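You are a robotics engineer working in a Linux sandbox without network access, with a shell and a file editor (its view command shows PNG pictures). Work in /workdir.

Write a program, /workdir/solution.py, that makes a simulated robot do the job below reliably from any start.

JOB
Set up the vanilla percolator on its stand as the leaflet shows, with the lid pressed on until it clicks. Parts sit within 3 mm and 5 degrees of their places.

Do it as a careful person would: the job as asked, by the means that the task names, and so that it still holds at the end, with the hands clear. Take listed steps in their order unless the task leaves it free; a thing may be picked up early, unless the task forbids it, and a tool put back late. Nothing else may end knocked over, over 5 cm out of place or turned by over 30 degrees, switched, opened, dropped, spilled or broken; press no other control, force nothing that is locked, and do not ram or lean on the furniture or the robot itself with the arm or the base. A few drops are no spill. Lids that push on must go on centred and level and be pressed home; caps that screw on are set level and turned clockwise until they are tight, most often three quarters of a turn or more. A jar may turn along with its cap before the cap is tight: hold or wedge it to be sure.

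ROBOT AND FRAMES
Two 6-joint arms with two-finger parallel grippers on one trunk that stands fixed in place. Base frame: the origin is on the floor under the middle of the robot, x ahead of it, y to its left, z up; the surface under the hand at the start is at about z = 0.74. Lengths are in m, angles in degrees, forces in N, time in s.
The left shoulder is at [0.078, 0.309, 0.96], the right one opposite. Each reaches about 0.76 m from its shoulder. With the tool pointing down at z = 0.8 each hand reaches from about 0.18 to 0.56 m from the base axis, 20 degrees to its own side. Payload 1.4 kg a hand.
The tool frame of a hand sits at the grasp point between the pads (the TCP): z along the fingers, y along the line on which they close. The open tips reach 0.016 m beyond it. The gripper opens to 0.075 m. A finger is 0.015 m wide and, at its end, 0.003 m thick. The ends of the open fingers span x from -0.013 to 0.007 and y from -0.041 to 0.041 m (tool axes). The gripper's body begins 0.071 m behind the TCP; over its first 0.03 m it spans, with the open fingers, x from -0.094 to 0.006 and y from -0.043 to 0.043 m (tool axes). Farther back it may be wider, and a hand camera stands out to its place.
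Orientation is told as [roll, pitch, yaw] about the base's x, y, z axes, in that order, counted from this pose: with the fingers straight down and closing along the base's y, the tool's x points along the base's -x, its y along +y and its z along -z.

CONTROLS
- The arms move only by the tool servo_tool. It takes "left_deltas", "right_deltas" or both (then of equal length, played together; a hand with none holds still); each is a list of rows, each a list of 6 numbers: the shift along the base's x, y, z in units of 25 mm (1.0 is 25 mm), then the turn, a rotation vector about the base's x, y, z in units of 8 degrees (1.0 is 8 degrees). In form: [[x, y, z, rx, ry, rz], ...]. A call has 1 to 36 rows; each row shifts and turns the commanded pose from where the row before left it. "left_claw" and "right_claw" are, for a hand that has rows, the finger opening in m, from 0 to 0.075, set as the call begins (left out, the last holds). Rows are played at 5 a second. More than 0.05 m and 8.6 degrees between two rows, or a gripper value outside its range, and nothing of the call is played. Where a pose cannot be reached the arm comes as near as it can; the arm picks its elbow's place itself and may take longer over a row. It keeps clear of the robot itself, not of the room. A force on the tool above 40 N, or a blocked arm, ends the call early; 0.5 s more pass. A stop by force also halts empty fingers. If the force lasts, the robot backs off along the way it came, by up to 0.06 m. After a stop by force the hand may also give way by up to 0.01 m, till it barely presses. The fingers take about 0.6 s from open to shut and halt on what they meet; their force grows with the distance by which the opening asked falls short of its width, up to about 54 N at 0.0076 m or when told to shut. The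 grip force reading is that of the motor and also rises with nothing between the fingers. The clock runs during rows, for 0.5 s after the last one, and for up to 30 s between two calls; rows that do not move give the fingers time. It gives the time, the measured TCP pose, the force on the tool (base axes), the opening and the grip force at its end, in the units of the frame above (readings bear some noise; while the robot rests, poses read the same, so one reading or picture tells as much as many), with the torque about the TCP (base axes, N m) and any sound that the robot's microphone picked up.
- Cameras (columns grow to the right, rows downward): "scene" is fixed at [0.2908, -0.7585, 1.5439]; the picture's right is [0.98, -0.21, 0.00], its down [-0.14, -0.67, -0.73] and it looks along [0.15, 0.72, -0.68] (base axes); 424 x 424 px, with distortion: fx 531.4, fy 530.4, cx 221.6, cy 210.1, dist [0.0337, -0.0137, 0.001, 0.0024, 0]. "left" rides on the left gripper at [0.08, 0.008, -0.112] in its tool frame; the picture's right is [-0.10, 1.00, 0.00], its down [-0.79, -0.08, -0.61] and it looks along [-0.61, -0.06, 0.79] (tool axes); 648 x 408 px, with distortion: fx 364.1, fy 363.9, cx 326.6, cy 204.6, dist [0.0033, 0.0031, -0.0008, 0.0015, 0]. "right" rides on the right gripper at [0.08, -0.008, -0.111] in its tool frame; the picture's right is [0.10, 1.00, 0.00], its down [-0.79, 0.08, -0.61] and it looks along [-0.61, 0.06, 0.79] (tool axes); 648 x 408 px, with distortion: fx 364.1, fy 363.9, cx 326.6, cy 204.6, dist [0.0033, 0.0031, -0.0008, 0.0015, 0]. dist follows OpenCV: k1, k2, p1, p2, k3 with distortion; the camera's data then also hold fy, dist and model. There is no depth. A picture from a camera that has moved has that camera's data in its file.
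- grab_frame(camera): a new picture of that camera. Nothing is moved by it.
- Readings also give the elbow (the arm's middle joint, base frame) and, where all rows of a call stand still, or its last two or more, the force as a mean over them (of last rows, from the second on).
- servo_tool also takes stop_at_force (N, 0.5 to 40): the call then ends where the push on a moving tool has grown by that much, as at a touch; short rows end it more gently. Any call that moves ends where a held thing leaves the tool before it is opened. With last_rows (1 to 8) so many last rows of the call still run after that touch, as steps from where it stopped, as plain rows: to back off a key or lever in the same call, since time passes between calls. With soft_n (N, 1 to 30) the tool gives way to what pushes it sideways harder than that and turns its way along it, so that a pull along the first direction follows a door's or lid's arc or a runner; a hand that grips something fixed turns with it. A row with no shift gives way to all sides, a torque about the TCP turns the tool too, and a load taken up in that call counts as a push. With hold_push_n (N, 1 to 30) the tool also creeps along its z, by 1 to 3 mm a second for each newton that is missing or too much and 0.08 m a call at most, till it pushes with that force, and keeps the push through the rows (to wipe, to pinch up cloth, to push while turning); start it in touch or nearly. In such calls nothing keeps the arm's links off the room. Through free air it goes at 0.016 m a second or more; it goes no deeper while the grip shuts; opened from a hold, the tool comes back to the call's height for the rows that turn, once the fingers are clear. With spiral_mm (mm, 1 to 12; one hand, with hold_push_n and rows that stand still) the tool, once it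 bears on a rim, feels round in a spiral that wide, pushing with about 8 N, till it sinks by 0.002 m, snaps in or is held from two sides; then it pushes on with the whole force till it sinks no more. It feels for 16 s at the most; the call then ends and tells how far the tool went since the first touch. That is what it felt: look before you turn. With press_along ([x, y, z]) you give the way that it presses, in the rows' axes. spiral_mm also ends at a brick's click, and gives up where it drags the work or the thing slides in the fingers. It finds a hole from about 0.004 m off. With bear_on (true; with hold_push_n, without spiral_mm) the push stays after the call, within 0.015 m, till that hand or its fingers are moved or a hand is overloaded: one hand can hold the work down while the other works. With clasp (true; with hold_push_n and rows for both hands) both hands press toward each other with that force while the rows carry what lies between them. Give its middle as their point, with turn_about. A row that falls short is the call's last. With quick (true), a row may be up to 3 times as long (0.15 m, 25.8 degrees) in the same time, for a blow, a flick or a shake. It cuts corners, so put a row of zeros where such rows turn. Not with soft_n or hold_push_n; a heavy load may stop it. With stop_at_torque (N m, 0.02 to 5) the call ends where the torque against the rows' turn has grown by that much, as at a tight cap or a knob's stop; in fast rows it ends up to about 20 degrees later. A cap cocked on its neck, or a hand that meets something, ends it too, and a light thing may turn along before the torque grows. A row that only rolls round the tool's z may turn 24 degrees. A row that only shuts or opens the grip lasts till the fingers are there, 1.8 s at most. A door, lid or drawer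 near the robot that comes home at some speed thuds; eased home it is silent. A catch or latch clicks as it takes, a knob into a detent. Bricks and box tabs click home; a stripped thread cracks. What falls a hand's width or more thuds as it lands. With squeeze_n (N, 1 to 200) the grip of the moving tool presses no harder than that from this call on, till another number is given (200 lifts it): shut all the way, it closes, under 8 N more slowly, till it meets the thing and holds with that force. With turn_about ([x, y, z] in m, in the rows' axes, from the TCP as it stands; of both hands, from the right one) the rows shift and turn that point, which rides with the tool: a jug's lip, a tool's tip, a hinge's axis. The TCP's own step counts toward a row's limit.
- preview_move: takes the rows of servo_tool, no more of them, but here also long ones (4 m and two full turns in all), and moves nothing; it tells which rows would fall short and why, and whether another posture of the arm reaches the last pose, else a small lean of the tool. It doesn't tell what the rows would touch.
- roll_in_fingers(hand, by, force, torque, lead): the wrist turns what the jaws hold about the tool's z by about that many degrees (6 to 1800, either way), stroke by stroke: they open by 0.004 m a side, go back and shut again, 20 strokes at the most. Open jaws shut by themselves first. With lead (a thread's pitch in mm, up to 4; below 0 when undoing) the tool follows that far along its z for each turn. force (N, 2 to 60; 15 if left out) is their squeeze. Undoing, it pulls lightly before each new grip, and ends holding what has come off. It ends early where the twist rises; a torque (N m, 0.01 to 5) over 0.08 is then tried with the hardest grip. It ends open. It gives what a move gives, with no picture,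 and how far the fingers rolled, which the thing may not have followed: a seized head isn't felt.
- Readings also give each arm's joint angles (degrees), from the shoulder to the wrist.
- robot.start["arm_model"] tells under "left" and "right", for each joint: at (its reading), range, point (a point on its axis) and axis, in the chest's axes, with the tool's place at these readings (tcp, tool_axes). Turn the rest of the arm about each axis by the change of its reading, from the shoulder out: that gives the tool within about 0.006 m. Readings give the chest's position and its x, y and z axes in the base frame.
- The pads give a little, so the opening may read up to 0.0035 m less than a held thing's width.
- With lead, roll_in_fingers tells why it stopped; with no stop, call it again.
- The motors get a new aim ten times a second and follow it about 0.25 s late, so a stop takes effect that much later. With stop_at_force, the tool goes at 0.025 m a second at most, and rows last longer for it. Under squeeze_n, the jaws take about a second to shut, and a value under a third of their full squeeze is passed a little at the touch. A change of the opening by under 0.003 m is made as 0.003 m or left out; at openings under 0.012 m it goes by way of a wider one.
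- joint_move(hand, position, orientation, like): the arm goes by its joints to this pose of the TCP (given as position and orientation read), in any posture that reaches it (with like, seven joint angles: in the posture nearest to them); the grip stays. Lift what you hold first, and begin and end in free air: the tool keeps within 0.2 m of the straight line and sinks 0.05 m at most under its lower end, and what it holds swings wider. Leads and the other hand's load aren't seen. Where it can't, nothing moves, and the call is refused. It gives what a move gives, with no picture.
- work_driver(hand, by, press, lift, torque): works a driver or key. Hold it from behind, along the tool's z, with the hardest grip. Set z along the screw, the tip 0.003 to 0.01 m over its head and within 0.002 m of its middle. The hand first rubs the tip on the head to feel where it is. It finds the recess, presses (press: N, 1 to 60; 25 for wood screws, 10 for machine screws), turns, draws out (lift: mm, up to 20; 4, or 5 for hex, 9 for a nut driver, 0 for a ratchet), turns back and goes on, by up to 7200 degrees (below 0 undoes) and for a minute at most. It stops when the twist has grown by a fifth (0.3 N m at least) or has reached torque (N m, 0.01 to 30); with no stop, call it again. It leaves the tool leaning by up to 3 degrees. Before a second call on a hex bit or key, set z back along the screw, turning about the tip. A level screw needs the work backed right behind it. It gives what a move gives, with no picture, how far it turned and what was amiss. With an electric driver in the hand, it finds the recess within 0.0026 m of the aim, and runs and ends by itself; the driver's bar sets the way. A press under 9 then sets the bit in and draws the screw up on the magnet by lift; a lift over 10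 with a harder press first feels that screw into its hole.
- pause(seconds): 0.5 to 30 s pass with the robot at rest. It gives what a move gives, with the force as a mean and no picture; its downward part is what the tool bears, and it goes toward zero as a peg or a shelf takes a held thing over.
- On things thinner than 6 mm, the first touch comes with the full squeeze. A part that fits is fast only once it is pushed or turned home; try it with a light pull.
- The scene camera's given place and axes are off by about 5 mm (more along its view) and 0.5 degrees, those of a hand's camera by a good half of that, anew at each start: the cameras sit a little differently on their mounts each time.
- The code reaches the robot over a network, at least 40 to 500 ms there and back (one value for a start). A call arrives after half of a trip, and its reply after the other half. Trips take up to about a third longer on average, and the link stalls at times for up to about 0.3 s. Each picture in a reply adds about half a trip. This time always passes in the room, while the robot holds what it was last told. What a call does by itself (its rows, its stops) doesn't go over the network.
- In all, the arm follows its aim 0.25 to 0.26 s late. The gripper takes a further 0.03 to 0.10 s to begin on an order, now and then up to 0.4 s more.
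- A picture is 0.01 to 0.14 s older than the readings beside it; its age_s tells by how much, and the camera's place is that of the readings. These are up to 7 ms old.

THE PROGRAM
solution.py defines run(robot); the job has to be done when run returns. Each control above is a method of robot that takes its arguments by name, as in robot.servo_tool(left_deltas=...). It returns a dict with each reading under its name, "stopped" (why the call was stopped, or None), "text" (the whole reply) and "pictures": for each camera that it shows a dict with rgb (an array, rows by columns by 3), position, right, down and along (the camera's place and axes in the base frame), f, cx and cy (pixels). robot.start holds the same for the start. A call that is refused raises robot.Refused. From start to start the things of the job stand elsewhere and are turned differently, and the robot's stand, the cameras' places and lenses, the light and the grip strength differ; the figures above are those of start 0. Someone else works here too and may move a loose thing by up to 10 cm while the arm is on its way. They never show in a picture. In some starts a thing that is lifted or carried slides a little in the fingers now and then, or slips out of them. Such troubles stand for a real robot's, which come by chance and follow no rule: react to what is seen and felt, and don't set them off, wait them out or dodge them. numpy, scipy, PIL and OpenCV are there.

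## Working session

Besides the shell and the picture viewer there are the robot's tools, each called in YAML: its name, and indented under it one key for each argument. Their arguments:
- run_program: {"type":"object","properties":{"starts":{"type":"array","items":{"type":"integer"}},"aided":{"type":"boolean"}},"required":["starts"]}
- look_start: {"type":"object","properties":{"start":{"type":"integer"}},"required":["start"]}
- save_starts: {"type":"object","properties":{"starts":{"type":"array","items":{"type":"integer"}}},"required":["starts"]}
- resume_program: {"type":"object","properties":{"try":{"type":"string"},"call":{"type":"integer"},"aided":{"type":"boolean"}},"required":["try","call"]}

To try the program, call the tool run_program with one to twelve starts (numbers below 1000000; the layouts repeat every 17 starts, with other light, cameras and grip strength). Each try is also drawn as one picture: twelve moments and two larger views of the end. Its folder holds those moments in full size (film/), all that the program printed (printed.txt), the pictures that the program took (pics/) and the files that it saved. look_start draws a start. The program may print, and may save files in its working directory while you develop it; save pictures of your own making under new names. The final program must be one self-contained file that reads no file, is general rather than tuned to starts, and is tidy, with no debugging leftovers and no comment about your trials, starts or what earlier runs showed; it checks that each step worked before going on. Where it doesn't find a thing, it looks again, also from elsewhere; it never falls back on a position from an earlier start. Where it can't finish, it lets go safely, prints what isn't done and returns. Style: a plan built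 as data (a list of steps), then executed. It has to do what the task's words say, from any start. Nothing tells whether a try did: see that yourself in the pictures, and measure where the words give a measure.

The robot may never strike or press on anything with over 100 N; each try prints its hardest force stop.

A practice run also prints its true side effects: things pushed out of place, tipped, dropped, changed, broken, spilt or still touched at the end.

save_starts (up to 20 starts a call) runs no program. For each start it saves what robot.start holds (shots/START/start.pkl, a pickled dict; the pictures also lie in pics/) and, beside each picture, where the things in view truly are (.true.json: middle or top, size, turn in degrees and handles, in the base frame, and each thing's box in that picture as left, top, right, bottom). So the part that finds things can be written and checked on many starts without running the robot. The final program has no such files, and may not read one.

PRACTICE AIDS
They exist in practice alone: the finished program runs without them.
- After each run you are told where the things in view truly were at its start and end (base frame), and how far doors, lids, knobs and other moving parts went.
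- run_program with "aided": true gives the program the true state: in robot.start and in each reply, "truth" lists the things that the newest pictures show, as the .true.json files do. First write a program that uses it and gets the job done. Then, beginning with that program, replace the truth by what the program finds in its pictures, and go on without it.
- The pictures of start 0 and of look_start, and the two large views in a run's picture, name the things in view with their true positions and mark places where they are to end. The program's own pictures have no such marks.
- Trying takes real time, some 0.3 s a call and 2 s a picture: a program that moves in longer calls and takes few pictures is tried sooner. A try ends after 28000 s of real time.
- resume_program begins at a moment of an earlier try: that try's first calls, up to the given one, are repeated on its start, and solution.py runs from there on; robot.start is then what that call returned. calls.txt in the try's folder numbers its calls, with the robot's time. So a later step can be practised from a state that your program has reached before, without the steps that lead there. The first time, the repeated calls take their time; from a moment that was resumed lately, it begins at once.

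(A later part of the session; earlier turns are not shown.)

```bash
cd /workdir; cat src/f_calib.py src/g_cell.py
```

```text
# ---------------------------------------------------------------- from readings to the world

SIDES = ("left", "right")
LINK_WEIGHTS = np.array([11.8, 9.8, 3.9, 9.8])
STAND_GUESS = np.array([0.52, -0.07, 0.748])


class Calibration:
    """Learns from pictures of the stand where the cameras truly are when the arms give their readings.

    The unknowns are the stand's place (x, y, yaw) and, for each arm, the offset of its foot, the zero
    errors of its joints, the give of its hinges under their own weight and the seat of its camera.
    """

    PER_ARM = 22
    ARM_MEAN = np.r_[np.array([1.8, 0, -2.1]) * MM, 0, -0.9 * DEG, np.zeros(7),
                     np.array([0, 0, 0.22, 0.5]) * DEG, np.zeros(6)]
    FOOT_PER_PITCH = np.array([4.1, 0, -0.5]) * MM / DEG  # the wrist's error turns the hand about its fingertips
    ARM_SPREAD = np.r_[np.array([2.5, 4.5, 2]) * MM,
                       np.array([0.3, 0.4, 0.3, 0.5, 0.6, 0.8, 2.3, 2.3, 2.3, 0.05, 0.08, 0.2, 0.4]) * DEG,
                       np.full(3, 3 * MM), np.full(3, 0.3 * DEG)]

    def __init__(self, chains, mounts):
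        self.chains, self.mounts = chains, mounts
        self.mean = np.r_[np.zeros(3), self.ARM_MEAN, self.ARM_MEAN]
        self.weight = np.diag(np.r_[0.04, 0.08, 1.5 * DEG, self.ARM_SPREAD, self.ARM_SPREAD] ** -2.0)
        self.values, self.doubt = self.mean.copy(), np.linalg.inv(self.weight)
        self.records = {side: [] for side in SIDES}
        self.tools = {side: inverse(mount) for side, mount in mounts.items()}

    def columns(self, side):
        return 3 + SIDES.index(side) * self.PER_ARM + np.arange(self.PER_ARM)

    def world_from_base(self, values=None):
        values = self.values if values is None else values
        return inverse(shifted(spin(values[..., 2]), STAND_GUESS + values[..., :3] * [1, 1, 0]))

    def camera(self, side, reading, values=None):
        """The camera's pose in the world for a reading of the tool's pose."""
        chain = self.chains[side]
        values = self.values if values is None else values
        own = values[..., self.columns(side)]
        links = chain.links(chain.solve(reading)[0])
        points, axes = point_at(links, chain.points), rotate(links, chain.axes)
        masses = np.concatenate([(points[..., 1:4, :] + points[..., 2:5, :]) / 2,
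                                 0.6 * points[..., 5:, :] + 0.4 * origin(reading)[..., None, :]], -2)
        errors = own[..., 6:12] + np.zeros(points.shape[:-1])
        for joint in range(1, 5):
            levers = masses[..., joint - 1:, :] - points[..., joint, None, :]
            moment = np.cross(LINK_WEIGHTS[joint - 1:] @ levers, -UP)
            errors[..., joint] += own[..., 11 + joint] * dot(moment, axes[..., joint, :])
        moves = hinge(points, axes * errors[..., None])
        foot = own[..., :3] + own[..., 9:10] * self.FOOT_PER_PITCH
        warp = self.world_from_base(values) @ shifted(hinge(chain.points[0], own[..., 3:6]), foot)
        for joint in range(6):
            warp = warp @ moves[..., joint, :, :]
        return nudged(warp @ reading @ self.mounts[side], own[..., 16:])

    def tool(self, side, reading):
        return self.camera(side, reading) @ self.tools[side]

    def reading_for(self, side, tool, rounds=3):
        """The reading at which the tool truly has this pose."""
        reading = inverse(self.world_from_base()) @ tool
        for _ in range(rounds):
            reading = reading @ inverse(self.tool(side, reading)) @ tool
        return reading

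    def slopes(self, side, reading):
        trials = self.camera(side, reading, self.values + 1e-5 * np.eye(len(self.values)))
        return twist_between(self.camera(side, reading), trials).T / 1e-5

    def play(self, side, slopes):
        """Covariance of the camera's pose from the play in the joints."""
        joints = slopes[:, self.columns(side)[6:12]] * [0.08, 0.04, 0.04, 0.08, 0.08, 0.08] * DEG
        return joints @ joints.T + spread(0.3, 0.04)

    def expect(self, side, reading):
        """The camera's pose and its covariance."""
        slopes = self.slopes(side, reading)
        return self.camera(side, reading), slopes @ self.doubt @ slopes.T + self.play(side, slopes)

    def learn(self, side, reading, camera, knowledge):
        slopes = self.slopes(side, reading)
        knowledge = np.linalg.solve(np.eye(6) + knowledge @ self.play(side, slopes), knowledge)
        self.records[side].append([reading, camera, knowledge, slopes])
        young = len(self.records[side]) < 8
        for attempt in range(3 if young else 1):
            known, pull = self.weight.copy(), self.weight @ (self.mean - self.values)
            for name, records in self.records.items():
                if young and attempt == 1 and name == side:
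                    for record in records:
                        record[3] = self.slopes(name, record[0])
                if records:
                    readings, cameras, knowledges, rows = (np.array(items) for items in zip(*records))
                    misses = twist_between(self.camera(name, readings), cameras)
                    misfit = np.einsum("ni,nij,nj->n", misses, knowledges, misses)
                    trust = 1 / (1 + misfit / 20)
                    if name == side and attempt == 0:
                        trust[-1] = 1
                    weighted = (trust[:, None, None] * knowledges @ rows).reshape(-1, len(pull))
                    known += rows.reshape(-1, len(pull)).T @ weighted
                    pull += weighted.T @ misses.ravel()
            self.doubt = np.linalg.inv(known)
            self.values = self.values + self.doubt @ pull


def blur_of(view, doubt, points):
    """How many pixels points in the camera's axes may be off, given the camera's covariance."""
    shifts = -np.concatenate([np.broadcast_to(np.eye(3), (len(points), 3, 3)), -skew(points)], 2)
    ray = unit(points)
    shifts = shifts - ray[:, :, None] * (ray[:, None] @ shifts)
    return np.median(np.sqrt(np.einsum("nij,jk,nik->n", shifts, doubt, shifts)) / points[:, 2]) * view.focal[0]


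def sight_rig(view):
    """The camera's pose as the board and the stand show it, or None."""
    world, sure = np.eye(4), np.zeros((6, 6))
    points, directions, _ = view.outline(RIG, world, view.pose)
    if len(points) < 25:
        return None
    blur = blur_of(view, view.doubt, apply(inverse(view.pose), points))
    if blur < 2.5:
        fits = [align(RIG, world, sure, [view], [2.5, 2.5, 1.5, 1, 1])]
    else:
        if blur > 15:
            points, directions = RIG.edges(origin(view.pose))
        thin = 1 + len(points) // 250
        points, directions = points[::thin], directions[::thin]
        gain = 2 if blur > 15 else 1

        def judge(twists, reach):
            return gain * view.evidence(inverse(nudged(view.pose, twists)), points, directions, reach)

        reaches = [reach for reach in (20, 20, 12, 12, 6, 6, 3, 3) if reach < 2.5 * blur]
        twists = likely_twists(view.doubt, judge, reaches, 4000 if blur > 15 else 1000, 4)
        fits = [align(RIG, world, sure, [view], [4, 4, 2.5, 2.5, 1.5, 1, 1], (world, [nudged(view.pose, twist)]))
                for twist in twists]
    fit = max(fits, key=lambda fit: fit.matched[0] - 0.3 * fit.shown[0] - 0.3 * fit.surprise)
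    needed = (0.55, 120) if blur > 8 else (0.45, 15)
    return fit if fit.quality > needed[0] and fit.matched[0] > needed[1] and fit.surprise < 60 else None


def sight_fingers(views, openings, nominal):
    """The tool's pose in the axes of its camera, from the outline of the fingers."""
    shapes, doubt = [finger_lines(opening) for opening in openings], spread(3.2, 0.3)
    edges = [shape.solids[0].lines for shape in shapes]

    def judge(twists, reach):
        return np.mean([view.evidence(nudged(nominal, twists), *lines, reach) for view, lines in zip(views, edges)], 0)

    fits = [align(shapes, nominal, doubt, views, [3, 2, 1.5, 1, 1], (nudged(nominal, twist), [np.eye(4)] * len(views)))
            for twist in likely_twists(doubt, judge, (20, 12, 6, 6, 3, 3), 600, 3)]
    return max(fits, key=lambda fit: fit.quality)
# ---------------------------------------------------------------- moving and looking

HORIZON = 30 * MM
TRAVEL_GAP = 16 * MM
JOINT_ROOM = 3 * DEG
LOAD_SAG = 4 * MM
UNSEEN_THINGS = Shape(box((-300, 190), (-440, 700), (-8, 88)))
TRUNK = Shape(Block([(x, y, z) for y in (-450, 450)
                     for x, z in ((0, 600), (157, 600), (157, 900), (125, 935), (0, 935))]))
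UPPER_ARM_RADIUS = 42 * MM


class Trouble(Exception):
    """A step went wrong in a way that a new attempt may mend."""


class Impasse(Exception):
    """The job cannot be taken any further."""


@dataclass
class Hold:
    """A part in a hand, with its pose in the tool's axes."""
    name: str
    grip: np.ndarray
    width: float
    tries: int = 0  # at putting it in its seat with this grip


def other(side):
    return SIDES[1 - SIDES.index(side)]


def tool_pose(position, tilt, heading):
    """A tool that leans forward from fingers-down by tilt, toward the heading."""
    lean = turn(np.multiply.outer(tilt, [0, -1, 0]))
    return frame(position, spin(heading)[..., :3, :3] @ lean @ FINGERS_DOWN)


PARKED = {side: tool_pose([0.3, y, 0.96], 10 * DEG, 0) for side, y in zip(SIDES, (0.33, -0.33))}


def stride(poses):
    """The lengths of the steps between poses, with turns counted at a hand's length."""
    twists = twist_between(poses[:-1], poses[1:])
    return np.maximum(length(twists[:, :3]), 0.25 * length(twists[:, 3:]))


class Cell:
    """The robot, and what is known of the things around it."""

    def __init__(self, robot):
        self.robot, self.reply, self.sounds = robot, robot.start, []
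        self.chains = {side: Chain(robot.start, side) for side in SIDES}
        self.calibration = Calibration(self.chains, {
            side: inverse(self.reading(side)) @ camera_pose(robot.start["pictures"][side]) for side in SIDES})
        self.aims = {side: self.reading(side) for side in SIDES}
        self.trims = {side: np.zeros(6) for side in SIDES}
        self.holds = {side: None for side in SIDES}
        self.places, self.last_seen, self.seated, self.wary = {}, {}, [], False
        self.finger_views, self.mishaps = {side: [] for side in SIDES}, []

    # -- readings

    def reading(self, side):
        rotation = Rotation.from_euler("xyz", self.reply[side + "_orientation"], degrees=True).as_matrix()
        return frame(self.reply[side + "_position"], rotation @ FINGERS_DOWN)

    def tool(self, side):
        return self.calibration.tool(side, self.reading(side))

    def opening(self, side):
        return self.reply[side + "_grip_width"]

    def shoulder(self, side):
        return point_at(self.calibration.world_from_base(), self.chains[side].points[0])

    def posture(self, side, tools, rounds=3):
        """Joint readings for tool poses in the world, and the room that they and the true joints have left."""
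        chain = self.chains[side]
        angles, room = chain.solve(self.calibration.reading_for(side, tools, rounds))
        true_room = chain.solve(inverse(self.calibration.world_from_base()) @ tools)[1]
        return angles, np.minimum(room, true_room + 5 * DEG)

    def holder(self, name):
        return next((side for side, hold in self.holds.items() if hold and hold.name == name), None)

    def missing(self):
        return [name for name in SHAPES if name not in self.places and not self.holder(name)]

    def unseat(self, name):
        """Takes back that a part, and whatever came after it, is in its seat."""
        if name in self.seated:
            del self.seated[self.seated.index(name):]

    def lose(self, name):
        """Forgets where a part is, but for a pose at which to begin the search."""
        side = self.holder(name)
        if side:
            self.last_seen[name], self.holds[side] = self.tool(side) @ self.holds[side].grip, None
        else:
            self.last_seen[name] = self.places.pop(name)
        self.unseat(name)

    @contextmanager
    def supposing(self, places):
        """Plans as if some parts were elsewhere."""
        real, self.places = self.places, self.places | places
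        try:
            yield
        finally:
            self.places = real

    @contextmanager
    def warily(self):
        """Keeps the hands above the height of anything that may have been moved."""
        self.wary = True
        try:
            yield
        finally:
            self.wary = False

    def things(self):
        """The shapes that stand on the bench, with their poses."""
        return [(FIXTURES, WORLD)] + [(SHAPES[name], pose) for name, pose in self.places.items()]

    # -- clearance

    def obstacles(self, without=()):
        """Shapes with their poses and the extra distance to keep from each."""
        found = [(GROUND, WORLD, 0), (FIXTURES, WORLD, MM), (NEIGHBOURS, WORLD, 6 * MM),
                 (TRUNK, self.calibration.world_from_base(), 0)]
        found += [(SHAPES[name], pose, 2 * MM) for name, pose in self.places.items() if name not in without]
        return found + [(UNSEEN_THINGS, WORLD, 0)] * bool(self.wary or self.missing())

    def joints(self, side, angles):
        chain = self.chains[side]
        return point_at(self.calibration.world_from_base() @ chain.links(angles), chain.points)

    def arm_balls(self, side, angles, tools):
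        """Centres and radii of balls that enclose the arm; the first five cover its links."""
        joints = self.joints(side, angles)
        elbow, wrist, swivel = joints[..., 2, :], joints[..., 3, :], joints[..., 4, :]
        links = np.stack([elbow + share * (wrist - elbow) for share in (0, 0.35, 0.7, 1)] + [swivel], -2)
        hand = np.array([(0, 0, -5, 50), (-20, 0, -45, 70), (-44, 45, -85, 62), (-44, -45, -85, 62),
                         (-44, 0, -160, 55), (40, 0, -122, 20), (84, 0, -117, 26)]) * MM
        return np.concatenate([links, apply(tools, hand[:, :3])], -2), np.r_[np.full(5, 0.05), hand[:, 3]]

    def clearance(self, side, tools, opening, hold=None, without=(), angles=None, parked=False):
        """For each tool pose, the least distance of the arm and its load from the things and from the other arm,
        as that stands or as it will when it is parked."""
        angles = self.posture(side, tools)[0] if angles is None else angles
        points, margins = hand_cloud(round(opening / MM))
        if hold:
            load = apply(hold.grip, SHAPES[hold.name].cloud[::2])
            points, margins = np.vstack([points, load]), np.r_[margins, np.zeros(len(load))]
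        balls, radii = self.arm_balls(side, angles, tools)
        cloud, joints = apply(tools, points), self.joints(side, angles)[:, None]
        least = (from_segment(cloud, joints[..., 1, :], joints[..., 2, :]) - margins).min(1) - UPPER_ARM_RADIUS
        cloud, margins = np.concatenate([cloud, balls[:, :5]], 1), np.r_[margins, radii[:5]]
        for shape, pose, keep in self.obstacles(without):
            near = length(cloud - point_at(pose, shape.middle)) < shape.radius + HORIZON + keep + margins
            gaps = np.full(near.shape, 1.0)
            needs = np.broadcast_to(margins + keep, near.shape)[near]
            gaps[near] = shape.distance(apply(inverse(pose), cloud[near]), HORIZON + needs) - needs
            least = np.minimum(least, gaps.min(1))
        mate = other(side)
        reading = PARKED[mate] if parked else self.reading(mate)
        tool = self.calibration.world_from_base() @ reading if parked else self.tool(mate)
        others, sizes = self.arm_balls(mate, self.chains[mate].solve(reading)[0], tool)
        gaps = length(balls[:, :, None] - others) - radii[:, None] - sizes
        return np.minimum(np.minimum(least, gaps.min((1, 2)) - 10 * MM), HORIZON)

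    def dislike(self, side, tools):
        """A cost for tool poses near those at which something has gone wrong."""
        offsets = [tools - pose for hand, pose in self.mishaps if hand == side]
        gaps = [np.maximum(length(origin(offset)), 0.15 * length(offset[..., :3, :3]).max(-1)) for offset in offsets]
        return sum(3 * np.exp(-(gap / 0.04) ** 2) for gap in gaps)

    # -- motion

    def play(self, side, aims, opening=None, **options):
        """Sends the arm through commanded poses."""
        aims = np.concatenate([[self.aims[side]], aims])
        turns = turn_vector(aims[1:, :3, :3] @ np.swapaxes(aims[:-1, :3, :3], 1, 2))
        rows = np.c_[np.diff(origin(aims), axis=0) / 0.025, turns / (8 * DEG)]
        if opening is not None:
            options[side + "_claw"] = float(np.clip(opening, 0, OPEN))
        for first in range(0, len(rows), 36):
            self.reply = self.robot.servo_tool(**{side + "_deltas": rows[first:first + 36].tolist()}, **options)
            self.sounds += [str(self.reply["heard"])] if "heard" in self.reply else []
            self.aims[side] = aims[min(first + 36, len(rows))]
            stopped = self.reply["stopped"] or any("out of reach" in key for key in self.reply)
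            if stopped:
                self.aims[side], self.trims[side] = self.reading(side), np.zeros(6)
                self.mishaps.append((side, self.calibration.tool(side, aims[-1])))
            for hand, hold in self.holds.items():
                if hold and self.opening(hand) < hold.width - 8.5 * MM:
                    self.lose(hold.name)
                    raise Trouble(f"the {hold.name} slipped out of the fingers")
            if stopped:
                raise Trouble(f"the {side} hand was stopped")

    def aim_for(self, side, tool):
        """The command for a tool pose, with the correction that was found for the arm's lag."""
        reading, trim = self.calibration.reading_for(side, tool), self.trims[side]
        return frame(origin(reading) + trim[:3], turn(trim[3:]) @ reading[..., :3, :3])

    def glide(self, side, goal, step=8 * MM, rows=2, **options):
        """Moves the tool in a straight line."""
        ends = np.array([self.aims[side], self.aim_for(side, goal)])
        rows = max(rows, math.ceil(stride(ends)[0] / step))
        self.play(side, between(*ends, np.arange(1, rows + 1) / rows), **options)

    def miss(self, side, goal, point=(0, 0, 0)):
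        """The shift of a point of the tool and the turn that are still missing, in the world's axes."""
        tool = self.tool(side)
        return np.r_[point_at(goal, point) - point_at(tool, point), turn_vector(goal[:3, :3] @ tool[:3, :3].T)]

    def trim(self, side, correction):
        limit = np.repeat([25 * MM, 4 * DEG], 3)
        self.trims[side] = np.clip(self.trims[side] + correction, -limit, limit)

    def settle(self, side, goal, across=1.2 * MM, above=2 * MM, below=2 * MM, point=(0, 0, 0), tries=5):
        """Corrects the command till the readings say that a point of the tool is at its goal."""
        for _ in range(tries):
            miss = self.miss(side, goal, point)
            level = -above < miss[2] < below
            if length(miss[:2]) < across and level and length(miss[3:]) < 1.2 * DEG:
                return
            self.trim(side, self.miss(side, goal) * [0.8, 0.8, not level or miss[2] < 0, 0.7, 0.7, 0.7])
            self.glide(side, goal, rows=3)

    def grip(self, side, opening, **options):
        self.play(side, [self.aims[side]] * 4, opening, **options)
        return self.opening(side)

    def route(self, side, goal):
        """Joint angles along a free way to the goal, or None."""
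        chain, hold, opening = self.chains[side], self.holds[side], self.opening(side)
        ends = np.array([self.tool(side), goal])
        (first, last), room = self.posture(side, ends)
        if room[1] < 0:
            return None
        end_gaps = np.minimum(self.clearance(side, ends, opening, hold) - MM, TRAVEL_GAP)

        def shortfall(stops):
            counts = [2 + int(abs(b - a).max() / (2.5 * DEG)) for a, b in zip(stops, stops[1:])]
            angles = np.vstack([np.linspace(a, b, count) for a, b, count in zip(stops, stops[1:], counts)])
            tools = self.calibration.tool(side, chain.pose(angles))
            way = np.r_[0, np.cumsum(stride(tools))]
            ways = np.array([way, way[-1] - way])
            needed = np.maximum(end_gaps[:, None] + 0.15 * ways, np.minimum(end_gaps[:, None] + 0.6 * ways, 0))
            needed = np.minimum(needed.min(0), TRAVEL_GAP)
            return (needed - self.clearance(side, tools, opening, hold, angles=angles)).max(), angles

        def detours():
            yield []
            inward = unit((self.shoulder(side) - origin(ends)) * [1, 1, 0])
            low = origin(ends)[:, 2]
            for rise in np.arange(0, 0.22, 0.03):
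                for pulls in [(0, 0), (0.05, 0), (0, 0.05), (0.05, 0.05), (0.12, 0.12)]:
                    lifts = np.outer(low.max() + rise - low, UP)
                    stops, room = self.posture(side, shifted(ends, lifts + inward * np.array(pulls)[:, None]))
                    if room.min() > JOINT_ROOM:
                        yield list(stops)
            random = np.random.default_rng(0)
            for size in np.linspace(8, 35, 150) * DEG:
                stops = np.array([first, last]) + size * (random.normal(size=(2, 6)) * 0.6 - [0, 1, 0, 0, 0, 0])
                if (stops > chain.limits[:, 0] + JOINT_ROOM).all() and (stops < chain.limits[:, 1] - JOINT_ROOM).all() \
                        and chain.solve(chain.pose(stops))[1].min() > JOINT_ROOM:
                    yield list(stops)

        best = (7 * MM, None)
        for stops in detours():
            best = min(best, shortfall([first, *stops, last]), key=lambda found: found[0])
            if best[0] <= 0:
                break
        return best[1]

    def travel(self, side, goal, opening=None):
        """Takes the tool to a pose on a free way, starting and ending gently."""
        angles = self.route(side, goal)
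        if angles is None:
            self.mishaps.append((side, goal))
            raise Trouble(f"the {side} hand has no free way")
        chain = self.chains[side]
        way = np.r_[0, np.cumsum(stride(chain.pose(angles)) + 1e-9)]
        step = 14 * MM if self.holds[side] else 22 * MM
        count = 3 + int(way[-1] / step)
        pace = np.minimum(np.minimum(np.arange(1, count + 1), np.arange(count, 0, -1)), 3)
        marks = np.cumsum(pace) / pace.sum() * way[-1]
        aims = chain.pose(np.stack([np.interp(marks, way, column) for column in angles.T], 1))
        sag = UP * LOAD_SAG * bool(self.holds[side])
        offset = twist_between(shifted(chain.pose(angles[0]), sag), self.aims[side])
        fading = np.maximum(1 - np.arange(1, count + 1) / min(count, 8), 0)
        aims = nudged(shifted(aims, sag), np.outer(fading, offset))
        self.trims[side] = np.r_[sag, 0, 0, 0]
        self.play(side, np.concatenate([aims, aims[-1:]]), None if self.holds[side] else opening)

    def park(self, side):
        """Draws a hand back to its own side, above everything. If it is hemmed in, the other hand goes first."""
        goals = {hand: self.calibration.world_from_base() @ PARKED[hand] for hand in SIDES}
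        if length(origin(goals[side]) - origin(self.tool(side))) > 0.02:
            if self.route(side, goals[side]) is None:
                self.travel(other(side), goals[other(side)])
            self.travel(side, goals[side])

    # -- pictures

    def blockers(self, side):
        """What may stand between a hand's camera and the things that it looks at."""
        mate = other(side)
        held = [(SHAPES[hold.name], self.tool(hand) @ hold.grip) for hand, hold in self.holds.items() if hold]
        return [(hand_shape(round(self.opening(mate) / MM)), self.tool(mate))] + held + self.things()

    def look(self, side):
        """A new picture, placed in the world by the arm's readings and by what it shows of the rig."""
        calibration, opening = self.calibration, self.opening(side)
        picture = self.robot.grab_frame(camera=side)["pictures"][side]
        if not self.holds[side] and opening > 0.06 and len(self.finger_views[side]) < 4:
            self.finger_views[side].append((picture, opening))
            pictures, openings = zip(*self.finger_views[side])
            calibration.tools[side] = sight_fingers([View(item) for item in pictures], openings,
                                                    inverse(calibration.mounts[side])).pose
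        view = View(picture)
        reading = view.reading @ inverse(calibration.mounts[side])
        view.side, view.hand = side, (hand_shape(round(opening / MM)), calibration.tools[side])
        view.blockers = self.blockers(side)
        view.pose, view.doubt = calibration.expect(side, reading)
        fit = sight_rig(view)
        if fit:
            calibration.learn(side, reading, fit.cameras[0], fit.knowledge[0])
            view.pose = fit.cameras[0]
            view.doubt = np.linalg.inv(np.linalg.inv(view.doubt) + fit.knowledge[0]) + spread(0.1, 0.02)
        view.placed = bool(fit) or len(calibration.records[side]) > 2
        view.cached.clear()
        return view

    def vantage(self, side, point, distance, elevation, apart=(), subject=None, heading=None, pull=1):
        """A free tool pose from which the camera sees a point, preferably not along the given directions."""
        outward = point - self.shoulder(side)
        outward = math.atan2(outward[1], outward[0])
        heading = outward if heading is None else heading
        headings, elevations, distances = (grid.ravel() for grid in np.meshgrid(
            outward + np.arange(-100, 101, 12.5) * DEG, elevation + np.arange(-24, 25, 8) * DEG,
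            distance * np.array([0.85, 1, 1.2, 1.45])))
        rays = rotate(spin(headings), np.c_[np.cos(elevations), 0 * elevations, -np.sin(elevations)])
        mount = inverse(self.calibration.tools[side])
        lean = angle_between(axis_of(mount), UP)
        tools = tool_pose([0, 0, 0], 102 * DEG - elevations - lean, headings)
        tools = shifted(tools, point - rays * distances[:, None] - origin(tools @ mount))
        angles, room = self.posture(side, tools)
        costs = pull * (wrapped(headings - heading) / (70 * DEG)) ** 2 + ((elevations - elevation) / (22 * DEG)) ** 2 \
            + (np.log(distances / distance) / 0.3) ** 2 + (np.maximum(0, 12 * DEG - room) / (7 * DEG)) ** 2 \
            + self.dislike(side, tools)
        costs[room <= JOINT_ROOM] = np.inf
        for direction in apart:
            costs += 4 * np.maximum(0, 1 - angle_between(rays, direction) / (55 * DEG))
        order = np.argsort(costs)[:np.isfinite(costs).sum()]
        found = []
        for batch in np.array_split(order, 1 + len(order) // 25):
            gaps = self.clearance(side, tools[batch], self.opening(side), self.holds[side], angles=angles[batch]) \
                if len(batch) else np.zeros(0)
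            found += list(batch[gaps > TRAVEL_GAP])
            if len(found) >= (30 if subject else 1):
                break
        if not found:
            return None
        if subject:
            shape, pose, blockers = subject
            for index in found:
                eye = origin(tools[index] @ mount)
                points = apply(pose, shape.edges(point_at(inverse(pose), eye))[0][::3])
                hidden = np.any([solid.hides(apply(inverse(place), points), point_at(inverse(place), eye))
                                 for solid, place in blockers], 0)
                costs[index] += 8 * hidden.mean()
        return tools[min(found, key=lambda index: costs[index])]
```

```bash
cd /workdir; cat src/h_search.py src/i_plan.py
```

```text
# ---------------------------------------------------------------- keeping track of the parts

SEARCH_ORDER = ("plate", "basket", "disc", "lid", "sieve", "body", "beaker")
# Where the left hand looks to see its half of the bench (x, y, distance in mm; elevation in degrees).
LOOKOUTS = [(0, 0, 360, 48), (-140, 110, 290, 70), (-140, 320, 290, 70), (-30, 230, 310, 55),
            (60, 330, 310, 48), (90, 70, 300, 45)]
OUTER_LOOKOUTS = [(-30, 540, 320, 55), (-190, 560, 290, 72), (-250, 300, 280, 80), (-250, 40, 280, 75)]
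CLEAR, DIM = 0.53, 0.36


def look_at(cell, side, point, distance, elevation, **options):
    """A view of a point from well above the things on the bench, or None."""
    cell.park(other(side))
    with cell.warily():
        tool = cell.vantage(side, point, distance, elevation, **options)
        if tool is None or cell.route(side, tool) is None:
            return None
        cell.travel(side, tool, OPEN)
    view = cell.look(side)
    return view if view.placed else None


def sides_near(cell, point):
    return sorted(SIDES, key=lambda side: length(point - cell.shoulder(side)))


def bearing(view, point):
    return unit(point - origin(view.pose))


def track(name, pose, doubt, views, wider=None, guesses=(), enough=0.55):
    """The fit of a part that ought to be near a pose. If that is poor, guesses and a wider search may beat it."""
    cameras = [view.pose for view in views]

    def judge(twists, reach):
        return weigh(name, nudged(pose, twists), views, reach)

    def rival(room, start, handicap):
        fit = align(SHAPES[name], pose, room, views, [4, 2.5, 2.5, 1.5, 1, 1], (start, cameras))
        in_sight = min(1, (fit.shown.sum() + 10) / (first.shown.sum() + 10))
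        return fit.quality * in_sight + 0.4 * (colour_match(name, fit.pose, views) - colour) - handicap, fit

    first = align(SHAPES[name], pose, doubt, views, [4, 4, 2.5, 2.5, 1.5, 1, 1])
    colour = colour_match(name, first.pose, views)
    fits = [(first.quality, first)] + [rival(4 * doubt, guess, 0.05) for guess in guesses]
    for room, needed in [(9 * doubt, enough)] + ([] if wider is None else [(wider, enough - 0.1)]):
        if max(fit.quality for _, fit in fits) < needed:
            twists = likely_twists(room, judge, (20, 12, 9, 6, 3), 600, 3)
            fits += [rival(room, nudged(pose, twist), 0.1) for twist in twists]
    return max(fits, key=lambda found: found[0])[1]


def convincing(fit):
    return fit.quality > CLEAR and fit.matched.sum() > 70 and (fit.cover > 0.3).sum() > 1


def recall(cell, name, views):
    """The fit of a lost part that is in its seat or where it was last seen after all, or None."""
    for pose in (cell.last_seen[name], seat_of(cell, name)) if name in cell.last_seen else ():
        near = facing(name, pose, views)[:3]
        fit = near and track(name, pose, about_middle(name, 2, 3), near)
        if fit and convincing(fit) and colour_match(name, fit.pose, near) > 0.5:
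            return fit
    return None


def least_turned(pose):
    """A part looks the same after half a turn. Of the two poses, this is the one nearer to how it will sit."""
    return pose @ spin(math.pi * (pose[0, 0] < 0))


def identify(cell, views, thorough):
    """Enters the missing parts that the views show clearly, and returns points where others may be."""
    hints = []
    for name in [name for name in SEARCH_ORDER if name in cell.missing()]:
        for view in views:
            for shape, pose in [(RIG, WORLD)] + cell.things()[1:]:
                view.explain(shape, pose)
        tilts = (LEANING_TILTS if thorough else {}) | RESTING_TILTS[name]
        fit = recall(cell, name, views) or spot(name, views, cell.things(), tilts)
        if fit and convincing(fit):
            cell.places[name] = least_turned(fit.pose)
        elif fit and fit.quality > DIM:
            hints.append(middle_of(name, fit.pose))
    for view in views:
        view.cached.clear()
    return hints


def look_round(cell, point, views, count):
    """Adds views of a point, from other directions than the views so far."""
    for side in [sides_near(cell, point)[0]] * count + sides_near(cell, point)[1:]:
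        apart = [bearing(view, point) for view in views if len(facing("disc", frame(point), [view]))]
        view = look_at(cell, side, point, 0.28, 58 * DEG, apart=apart[-3:]) if count else None
        if view:
            views.append(view)
            count -= 1


def survey(cell, lookouts, varied):
    """Views of the whole bench."""
    views = []
    for side, sense in (("right", -1), ("left", 1)):
        for x, y, distance, elevation in lookouts:
            point = np.array([x, sense * y, 15]) * MM
            if point[1] > WORK_AREA[0, 1]:
                apart = [bearing(view, point) for view in views[-1:]] if varied else []
                view = look_at(cell, side, point, distance * MM, elevation * DEG, apart=apart)
                views += [view] if view else []
    return views


def search(cell):
    """Looks for all missing parts: first where one was last seen, then ever more widely and thoroughly."""
    for attempt in range(5):
        if not cell.missing():
            return
        name, views, thorough = cell.missing()[0], [], attempt > 1
        if attempt == 0 and name in cell.last_seen:
            point = middle_of(name, cell.last_seen[name])
            point[2] = origin(seat_of(cell, name))[2] if length(point[:2]) < 0.05 else 0.02
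            look_round(cell, point, views, 2)
        else:
            views = survey(cell, LOOKOUTS + OUTER_LOOKOUTS * thorough, varied=attempt == 3)
        for hint in identify(cell, views, thorough):
            if cell.missing():
                look_round(cell, hint, views, 2)
                identify(cell, views[-2:] + facing("disc", frame(hint), views[:-2])[:2], thorough)
    if cell.missing():
        raise Impasse(f"cannot find the {' and the '.join(cell.missing())}")


def refit(name, pose, views, shift=2.0, angle=3.0):
    widths = [8, 6, 4, 4, 2.5, 1.5, 1, 1] if shift > 2.5 else [4, 2.5, 2.5, 1.5, 1, 1]
    return align(SHAPES[name], pose, about_middle(name, shift, angle), views, widths)


def review(cell, view):
    """Raises Trouble if the view shows that a loose part is no longer where it was."""
    for name in [name for name in cell.places if name not in cell.seated]:
        if facing(name, cell.places[name], [view]):
            fit = refit(name, cell.places[name], [view])
            if fit.cover[0] > 0.55 and fit.shown[0] > 40 and fit.quality < 0.3:
                cell.lose(name)
    if cell.missing():
        raise Trouble(f"the {cell.missing()[0]} has been moved")


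def sight_rest(cell, name, views):
    """Measures a part that rests and returns its shift. It counts as lost if the views do not show it there."""
    fit = track(name, cell.places[name], about_middle(name, 1.5, 2), views)
    if fit.shown.sum() > 40 and fit.quality < 0.36:
        cell.lose(name)
        raise Trouble(f"the {name} is not where it was")
    shift = length(middle_of(name, fit.pose) - middle_of(name, cell.places[name]))
    cell.places[name] = fit.pose
    return shift


def sight_load(cell, side, views):
    """Measures how a part sits in the fingers. Tells whether the views showed it."""
    hold, tool = cell.holds[side], cell.tool(side)
    carry = np.kron(np.eye(2), hold.grip[:3, :3].T)
    carry[:3, 3:] = -hold.grip[:3, :3].T @ skew(origin(hold.grip))
    slides = shifted(tool @ hold.grip, np.outer([4, 8, 12], -UP) * MM)
    fit = track(hold.name, tool @ hold.grip, carry @ spread([2, 1, 2], [1.5, 4, 1.5]) @ carry.T, views,
                carry @ spread([7, 1.5, 7], [3, 25, 3]) @ carry.T, slides)
    if fit.quality < 0.38 or fit.matched.sum() < 25:
        return False
    hold.grip = inverse(tool) @ fit.pose
    return True


def check_ends(cell):
    """Looks along the axis of a lying basket to tell its filled end from its bottom."""
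    pose, views = cell.places["basket"], []
    middle = middle_of("basket", pose)
    for side in sides_near(cell, middle):
        along = axis_of(pose) * np.sign(dot(axis_of(pose), middle - cell.shoulder(side)))
        for sense in (1, -1):
            view = look_at(cell, side, middle, 0.25, 42 * DEG, heading=math.atan2(*(sense * along)[1::-1]), pull=6)
            if view:
                review(cell, view)
                views.append(view)
                pose = refit("basket", pose, views).pose
                ways = pose, end_over_end("basket", pose)
                matches = [colour_match("basket", way, views) for way in ways]
                cell.places["basket"] = ways[np.argmax(matches)]
                if abs(matches[0] - matches[1]) > 0.2:
                    return
# ---------------------------------------------------------------- planning grips


@dataclass(frozen=True)
class Seat:
    """How a part comes to rest. Heights are in mm."""
    onto: str | None = None  # the part on whose axis it sits; None: the stand
    height: float = 0  # of the seat over the origin of that part
    clear: float = 0  # over the seat, where the part first comes near something
    gates: tuple = ()  # over the seat, where it has to enter a narrow opening
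    drop: float = 0  # over the seat, where the fingers have to let go


SEATS = {"beaker": Seat(None, 16.3, clear=4.5, gates=(4.5,)),
         "plate": Seat(None, 85.8, clear=17.5, gates=(17.5,)),
         "body": Seat("plate", -20, clear=30, gates=(10,)),
         "sieve": Seat("body", 33.6, clear=56, gates=(56,)),
         "basket": Seat("sieve", 4, clear=78, gates=(78, 52), drop=6),
         "disc": Seat("sieve", 68, clear=14, gates=(14,)),
         "lid": Seat("body", 80.8, clear=34, gates=(8,))}
BODY_IN_CUP = frame(np.array([-50, 245.3, 1.7]) * MM)


@dataclass(frozen=True)
class Grip:
    """Where a part may be gripped. Lengths are in mm."""
    radius: float  # of the wall between the pads
    low: float  # the height of the fingers' lowest corner
    reach: float  # the point of the tool's z axis that lies on the part's axis
    cost: float = 0
    leans: tuple = (-165, 180)  # the range of the tool's lean from the part's axis, in degrees


# At the leans that are left out for the body, the fingers would only catch its flange when it lies.
GRIPS = {"beaker": [Grip(24.2, 34, 7), Grip(24.2, 42, 8, 0.4), Grip(24, 22, 7, 0.4)],
         "plate": [Grip(27.9, -2.5, 9), Grip(27.9, 1.5, 9, 0.6)],
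         "body": [Grip(26, 40, 7, leans=(-165, 40)), Grip(26, 50, 8, leans=(-165, -50)),
                  Grip(26, 37, 7, leans=(82.5, 180))],
         "sieve": [Grip(5.9, 63, 9), Grip(5.9, 68, 10, 0.5), Grip(5.9, 40, 10, 1)],
         "basket": [Grip(22, 50, 9), Grip(22, 53, 9, 0.8), Grip(22, 24, 7, 1)],
         "disc": [Grip(12, 4.7, 10)],
         "lid": [Grip(29.4, 22, 7), Grip(29.4, 30, 8, 0.4), Grip(29.4, 10, 7, 0.4)]}
# A part that lies is better gripped deeper by so many mm, so that it can slide a little without getting away.
DEEPER = (0, 3.5, 7)
# Headings at which the pads lie flat on the plate, each with how far askew the fingers may come, to turn it.
PLATE_HEADINGS = np.array([(sense * heading, sense * askew) for sense in (1, -1) for heading, askew in
                           [(73, -16), (73, -8), (73, 0), (90, 0), (107, 0), (107, 8), (107, 16)]]) * DEG
SPINS = spin(np.arange(36) * 10 * DEG)
APPROACH = 45 * MM
HOVER = 14 * MM
LIFT = 30 * MM
DRAG = 45 * MM
COST_LIMIT = 14


@dataclass
class Move:
    """A way for one hand to take a part up and to set it down."""
    side: str
    hold: Hold
    grasp: np.ndarray  # the tool's pose in the part's axes before the fingers shut
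    goal: np.ndarray
    way_in: np.ndarray  # from the grip to where the hand waits before it
    cost: float


def seat_of(cell, name):
    """The pose in which a part is to sit, going by what is already in place."""
    onto, height = SEATS[name].onto, SEATS[name].height
    below = cell.places[onto] if onto in cell.seated else seat_of(cell, onto) if onto else WORLD
    return below @ frame(UP * height * MM)


def in_seat(cell, name):
    """Whether a part, as it was last measured, sits where it belongs."""
    if name not in cell.places:
        return False
    pose = cell.places[name]
    miss = middle_of(name, pose) - middle_of(name, seat_of(cell, name))
    square = SHAPES[name].turned or abs(pose[1, 0]) < math.sin(3 * DEG)
    return length(miss[:2]) < 2.7 * MM and abs(miss[2]) < 3 * MM and tilt_of(pose) < 4.5 * DEG and square


@cache
def grasps(name):
    """Tool poses in the part's axes before and after the fingers shut, the width between the pads,
    and the costs for the part when it stands and when it lies."""
    shape, found = SHAPES[name], []
    for grip, deeper in product(GRIPS[name], DEEPER if shape.turned else DEEPER[:1]):
        leans, reach = np.arange(grip.leans[0], grip.leans[1] + 1, 7.5) * DEG, grip.reach - deeper
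        for lean in leans[abs(np.sin(leans)) > 0.7] if deeper else leans:
            height = grip.low + (16 - reach) * math.cos(lean) + 5 * abs(math.sin(lean))
            for heading, askew in [(0, 0)] if shape.turned else PLATE_HEADINGS:
                tool = tool_pose(UP * height * MM, lean, heading) @ frame(-UP * reach * MM)
                points, margins = hand_cloud(round(2 * grip.radius + 1))
                gaps = shape.distance(apply(tool, points), HORIZON + margins) - margins * (margins > 4 * MM)
                if gaps.min() > -0.2 * MM:
                    cost = grip.cost + min(((lean - 38 * DEG) / (35 * DEG)) ** 2, 1.5) + abs(askew) / (10 * DEG)
                    found.append((spin(askew) @ tool, tool, 2 * grip.radius * MM,
                                  cost + 0.3 * deeper, cost - 0.3 * deeper))
    return [np.array(column) for column in zip(*found)]


def spins_of(name):
    return SPINS if SHAPES[name].turned else SPINS[:1]


def wide(width):
    """The opening with which the fingers go round a part."""
    return min(OPEN, 1.25 * width + 10 * MM)


def loose(width):
    """The opening with which they leave it."""
    return min(OPEN, width + 14 * MM)


def backed(tools, distance):
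    return shifted(tools, -distance * axis_of(tools))


def reach_cost(cell, side, tools, rise):
    """How awkward it is to have the tool at these poses, to lift it from there and to back it away."""
    costs = np.full(tools.shape[:-2], np.inf)
    camera = point_at(tools, [84 * MM, 0, -117 * MM])
    likely = (axis_of(tools)[..., 2] < 0.15) & (camera[..., 2] > 10 * MM)
    likely[likely] = cell.posture(side, tools[likely], 0)[1] > -8 * DEG
    if likely.any():
        tools = tools[likely]
        angles, room = cell.posture(side, np.array([tools, shifted(tools, UP * rise), backed(tools, APPROACH)]), 1)
        room = room.min(0)
        costs[likely] = np.where(room > JOINT_ROOM, (np.maximum(0, 14 * DEG - room) / (7 * DEG)) ** 2
                                 + ((angles[0, :, 4] - 90 * DEG) / (60 * DEG)) ** 2
                                 + (angles[0, :, 5] / (150 * DEG)) ** 2 + cell.dislike(side, tools), np.inf)
    return costs


def best_stance(cell, side, name, tools, costs, opening):
    """Of some tool poses round a part, the best free one: its cost, its index and the way out from it."""
    best, order = (np.inf, None, None), np.argsort(costs)[:np.isfinite(costs).sum()]
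    for batch in np.array_split(order, 1 + len(order) // 4):
        for upward in (0, 1):
            if len(batch) == 0 or costs[batch[0]] + 0.2 * upward > best[0]:
                break
            ways = APPROACH * unit(upward * UP - (1 - 0.8 * upward) * axis_of(tools[batch]))
            poses = np.concatenate([shifted(tools[batch], share * ways) for share in (0, 0.4, 1)])
            gaps = cell.clearance(side, poses, opening, without=[name], parked=True,
                                  angles=cell.posture(side, poses, 1)[0]).reshape(3, -1) - [[0], [MM], [3 * MM]]
            totals = costs[batch] + 0.2 * upward + np.where(gaps.min(0) > 0.3 * MM, 0, np.inf) \
                + ((np.maximum(0, 9 * MM - gaps) / (6 * MM)) ** 2).sum(0)
            index = totals.argmin()
            best = min(best, (totals[index], batch[index], ways[index]), key=lambda found: found[0])
    return best


class Stances:
    """The ways in which the hands can stand round a part at a pose, worked out as they are asked for."""

    def __init__(self, cell, name, pose, rise=LIFT, holding=False):
        coming, held, widths, _, _ = grasps(name)
        self.cell, self.name, self.pose, self.known = cell, name, pose, {}
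        self.openings = [loose(width) if holding else wide(width) for width in widths]
        self.tools = pose @ spins_of(name) @ (held if holding else coming)[:, None]
        self.costs = {side: reach_cost(cell, side, self.tools, rise) for side in SIDES}

    def bound(self, side):
        """Per grasp, a cost that its best stance does not fall below."""
        return self.costs[side].min(1)

    def best(self, side, grasp):
        if (side, grasp) not in self.known:
            self.known[side, grasp] = best_stance(self.cell, side, self.name, self.tools[grasp],
                                                  self.costs[side][grasp], self.openings[grasp])
        return self.known[side, grasp]


def seat_stances(cell, name):
    seat = SEATS[name]
    pose = frame(origin(seat_of(cell, name)) + UP * seat.drop * MM)
    return Stances(cell, name, pose, (seat.clear - seat.drop) * MM + HOVER, holding=True)


def best_move(start, end, limit=COST_LIMIT):
    """The best move between two sets of stances, or None."""
    coming, held, widths, standing, lying = grasps(start.name)
    costs = lying if abs(axis_of(start.pose)[2]) < 0.7 else standing
    bounds = sorted((bound, side, grasp) for side in SIDES
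                    for grasp, bound in enumerate(costs + start.bound(side) + end.bound(side)))
    best = None
    for bound, side, grasp in bounds:
        if bound >= limit:
            break
        first, taken, way_in = start.best(side, grasp)
        second, left, _ = end.best(side, grasp) if first < limit else (np.inf, None, None)
        if costs[grasp] + first + second < limit:
            limit = costs[grasp] + first + second
            spun = spins_of(start.name)[taken]
            hold = Hold(start.name, inverse(spun @ held[grasp]), widths[grasp])
            best = Move(side, hold, spun @ coming[grasp], end.tools[grasp, left] @ hold.grip, way_in, limit)
    return best


def elbow_room(cell, name, pose):
    """How far a part at this pose would be from the other things on the bench."""
    others = [(shape, place) for shape, place in cell.things() if shape is not SHAPES[name]]
    cloud = apply(pose, SHAPES[name].cloud[::4])
    return min(shape.distance(apply(inverse(place), cloud), 60 * MM).min()
               for shape, place in others + [(SUPPORTS, WORLD), (NEIGHBOURS, WORLD)])


def free_rests(cell, name, pose, tilts=None):
    """Poses in which a part that is now at this pose could rest on free ground; the handiest first."""
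    places = np.mgrid[-220:101:40, -280:281:40].reshape(2, -1).T * MM
    places = places[(places[:, 0] < -90 * MM) | (abs(places[:, 1]) > 150 * MM)]
    steep = min(tilt_of(pose) / DEG + 30, 120)
    steady = [86] if name == "body" else [tilt for tilt in RESTING_TILTS[name] if tilt == 0 or 60 < tilt < steep]
    found = [(-1, BODY_IN_CUP)] if name == "body" else []
    for tilt in tilts or steady:
        headings = np.arange(0, 360, 30 if tilt or not SHAPES[name].turned else 360) * DEG
        for rest in resting_poses(name, tilt, places, headings).reshape(-1, 4, 4):
            room = elbow_room(cell, name, rest)
            if np.ptp(ground_level(apply(rest, SHAPES[name].cloud[::4]))) < 1.5 * MM and room > 25 * MM:
                middle = middle_of(name, rest)
                found.append((length(middle - middle_of(name, pose)) + 0.5 * length(middle - [-0.08, 0, 0])
                              + 0.08 * angle_between(axis_of(rest), [1, 0, 0]) - 3 * room + tilt * MM, rest))
    rests = [rest for _, rest in sorted(found, key=lambda item: item[0])]
    return rests[:30] + rests[30::max(1, len(rests) // 60)]


def best_relay(cell, start, end):
    """A move to a place from which the part can better be taken on, or None."""
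    best, fallback, limit = None, None, 2 * COST_LIMIT
    for tried, rest in enumerate(free_rests(cell, start.name, start.pose)):
        first = best_move(start, Stances(cell, start.name, rest, holding=True), min(limit, COST_LIMIT))
        second = first and best_move(Stances(cell, start.name, rest), end, min(limit - first.cost, COST_LIMIT))
        if second:
            best, limit = first, first.cost + second.cost
        elif first and not fallback and angle_between(axis_of(rest), axis_of(start.pose)) > 50 * DEG:
            fallback = first
        if best and limit < 4 + 0.25 * tried:
            break
    return best or fallback


def best_drag(cell):
    """For a disc that no grip reaches: a hand, its pose with the shut fingertips in the hole and the pull, or None.
    Shut fingers may be rolled, which lifts the camera off the bench and lets the hand lean out farther."""
    pose = cell.places["disc"]
    leans, headings, rolls = np.mgrid[49:58:4, -64:65:8, -100:101:20].reshape(3, -1) * DEG
    tools = tool_pose(point_at(pose, UP * 15 * MM), leans, headings) @ spin(rolls) @ frame(-UP * 16 * MM)
    best, limit = None, COST_LIMIT
    for side in SIDES:
        costs = reach_cost(cell, side, tools, LIFT)
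        for swerve in np.array([0, 25, -25, 50, -50]) * DEG:
            pull = DRAG * rotate(spin(swerve), unit((cell.shoulder(side) - origin(pose)) * [1, 1, 0]))
            if (costs < limit).any() and elbow_room(cell, "disc", shifted(pose, pull)) > 12 * MM:
                near = tools[costs < limit]
                gaps = np.min([cell.clearance(side, shifted(near, share * pull), 0, without=["disc"], parked=True)
                               for share in (0, 0.5, 1)], 0)
                totals = costs[costs < limit] + 3 * swerve ** 2 + (np.maximum(0, 10 * MM - gaps) / (3 * MM)) ** 2
                if totals.min() < limit:
                    best, limit = (side, near[totals.argmin()], pull), totals.min()
    return best


def best_release(cell, side, pose, seat):
    """For a held part and its place: the part's rotation, the way out for the hand and the drop, or None."""
    hold = cell.holds[side]
    for drop in seat.drop + np.array([0, 3, 6]):
        tools = shifted(pose, UP * drop * MM) @ spins_of(hold.name) @ inverse(hold.grip)
        costs = reach_cost(cell, side, tools, (seat.clear - drop) * MM + HOVER)
        cost, index, way_out = best_stance(cell, side, hold.name, tools, costs, loose(hold.width))
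        if cost < COST_LIMIT:
            return (tools[index] @ hold.grip)[:3, :3], way_out, drop * MM
    return None
```

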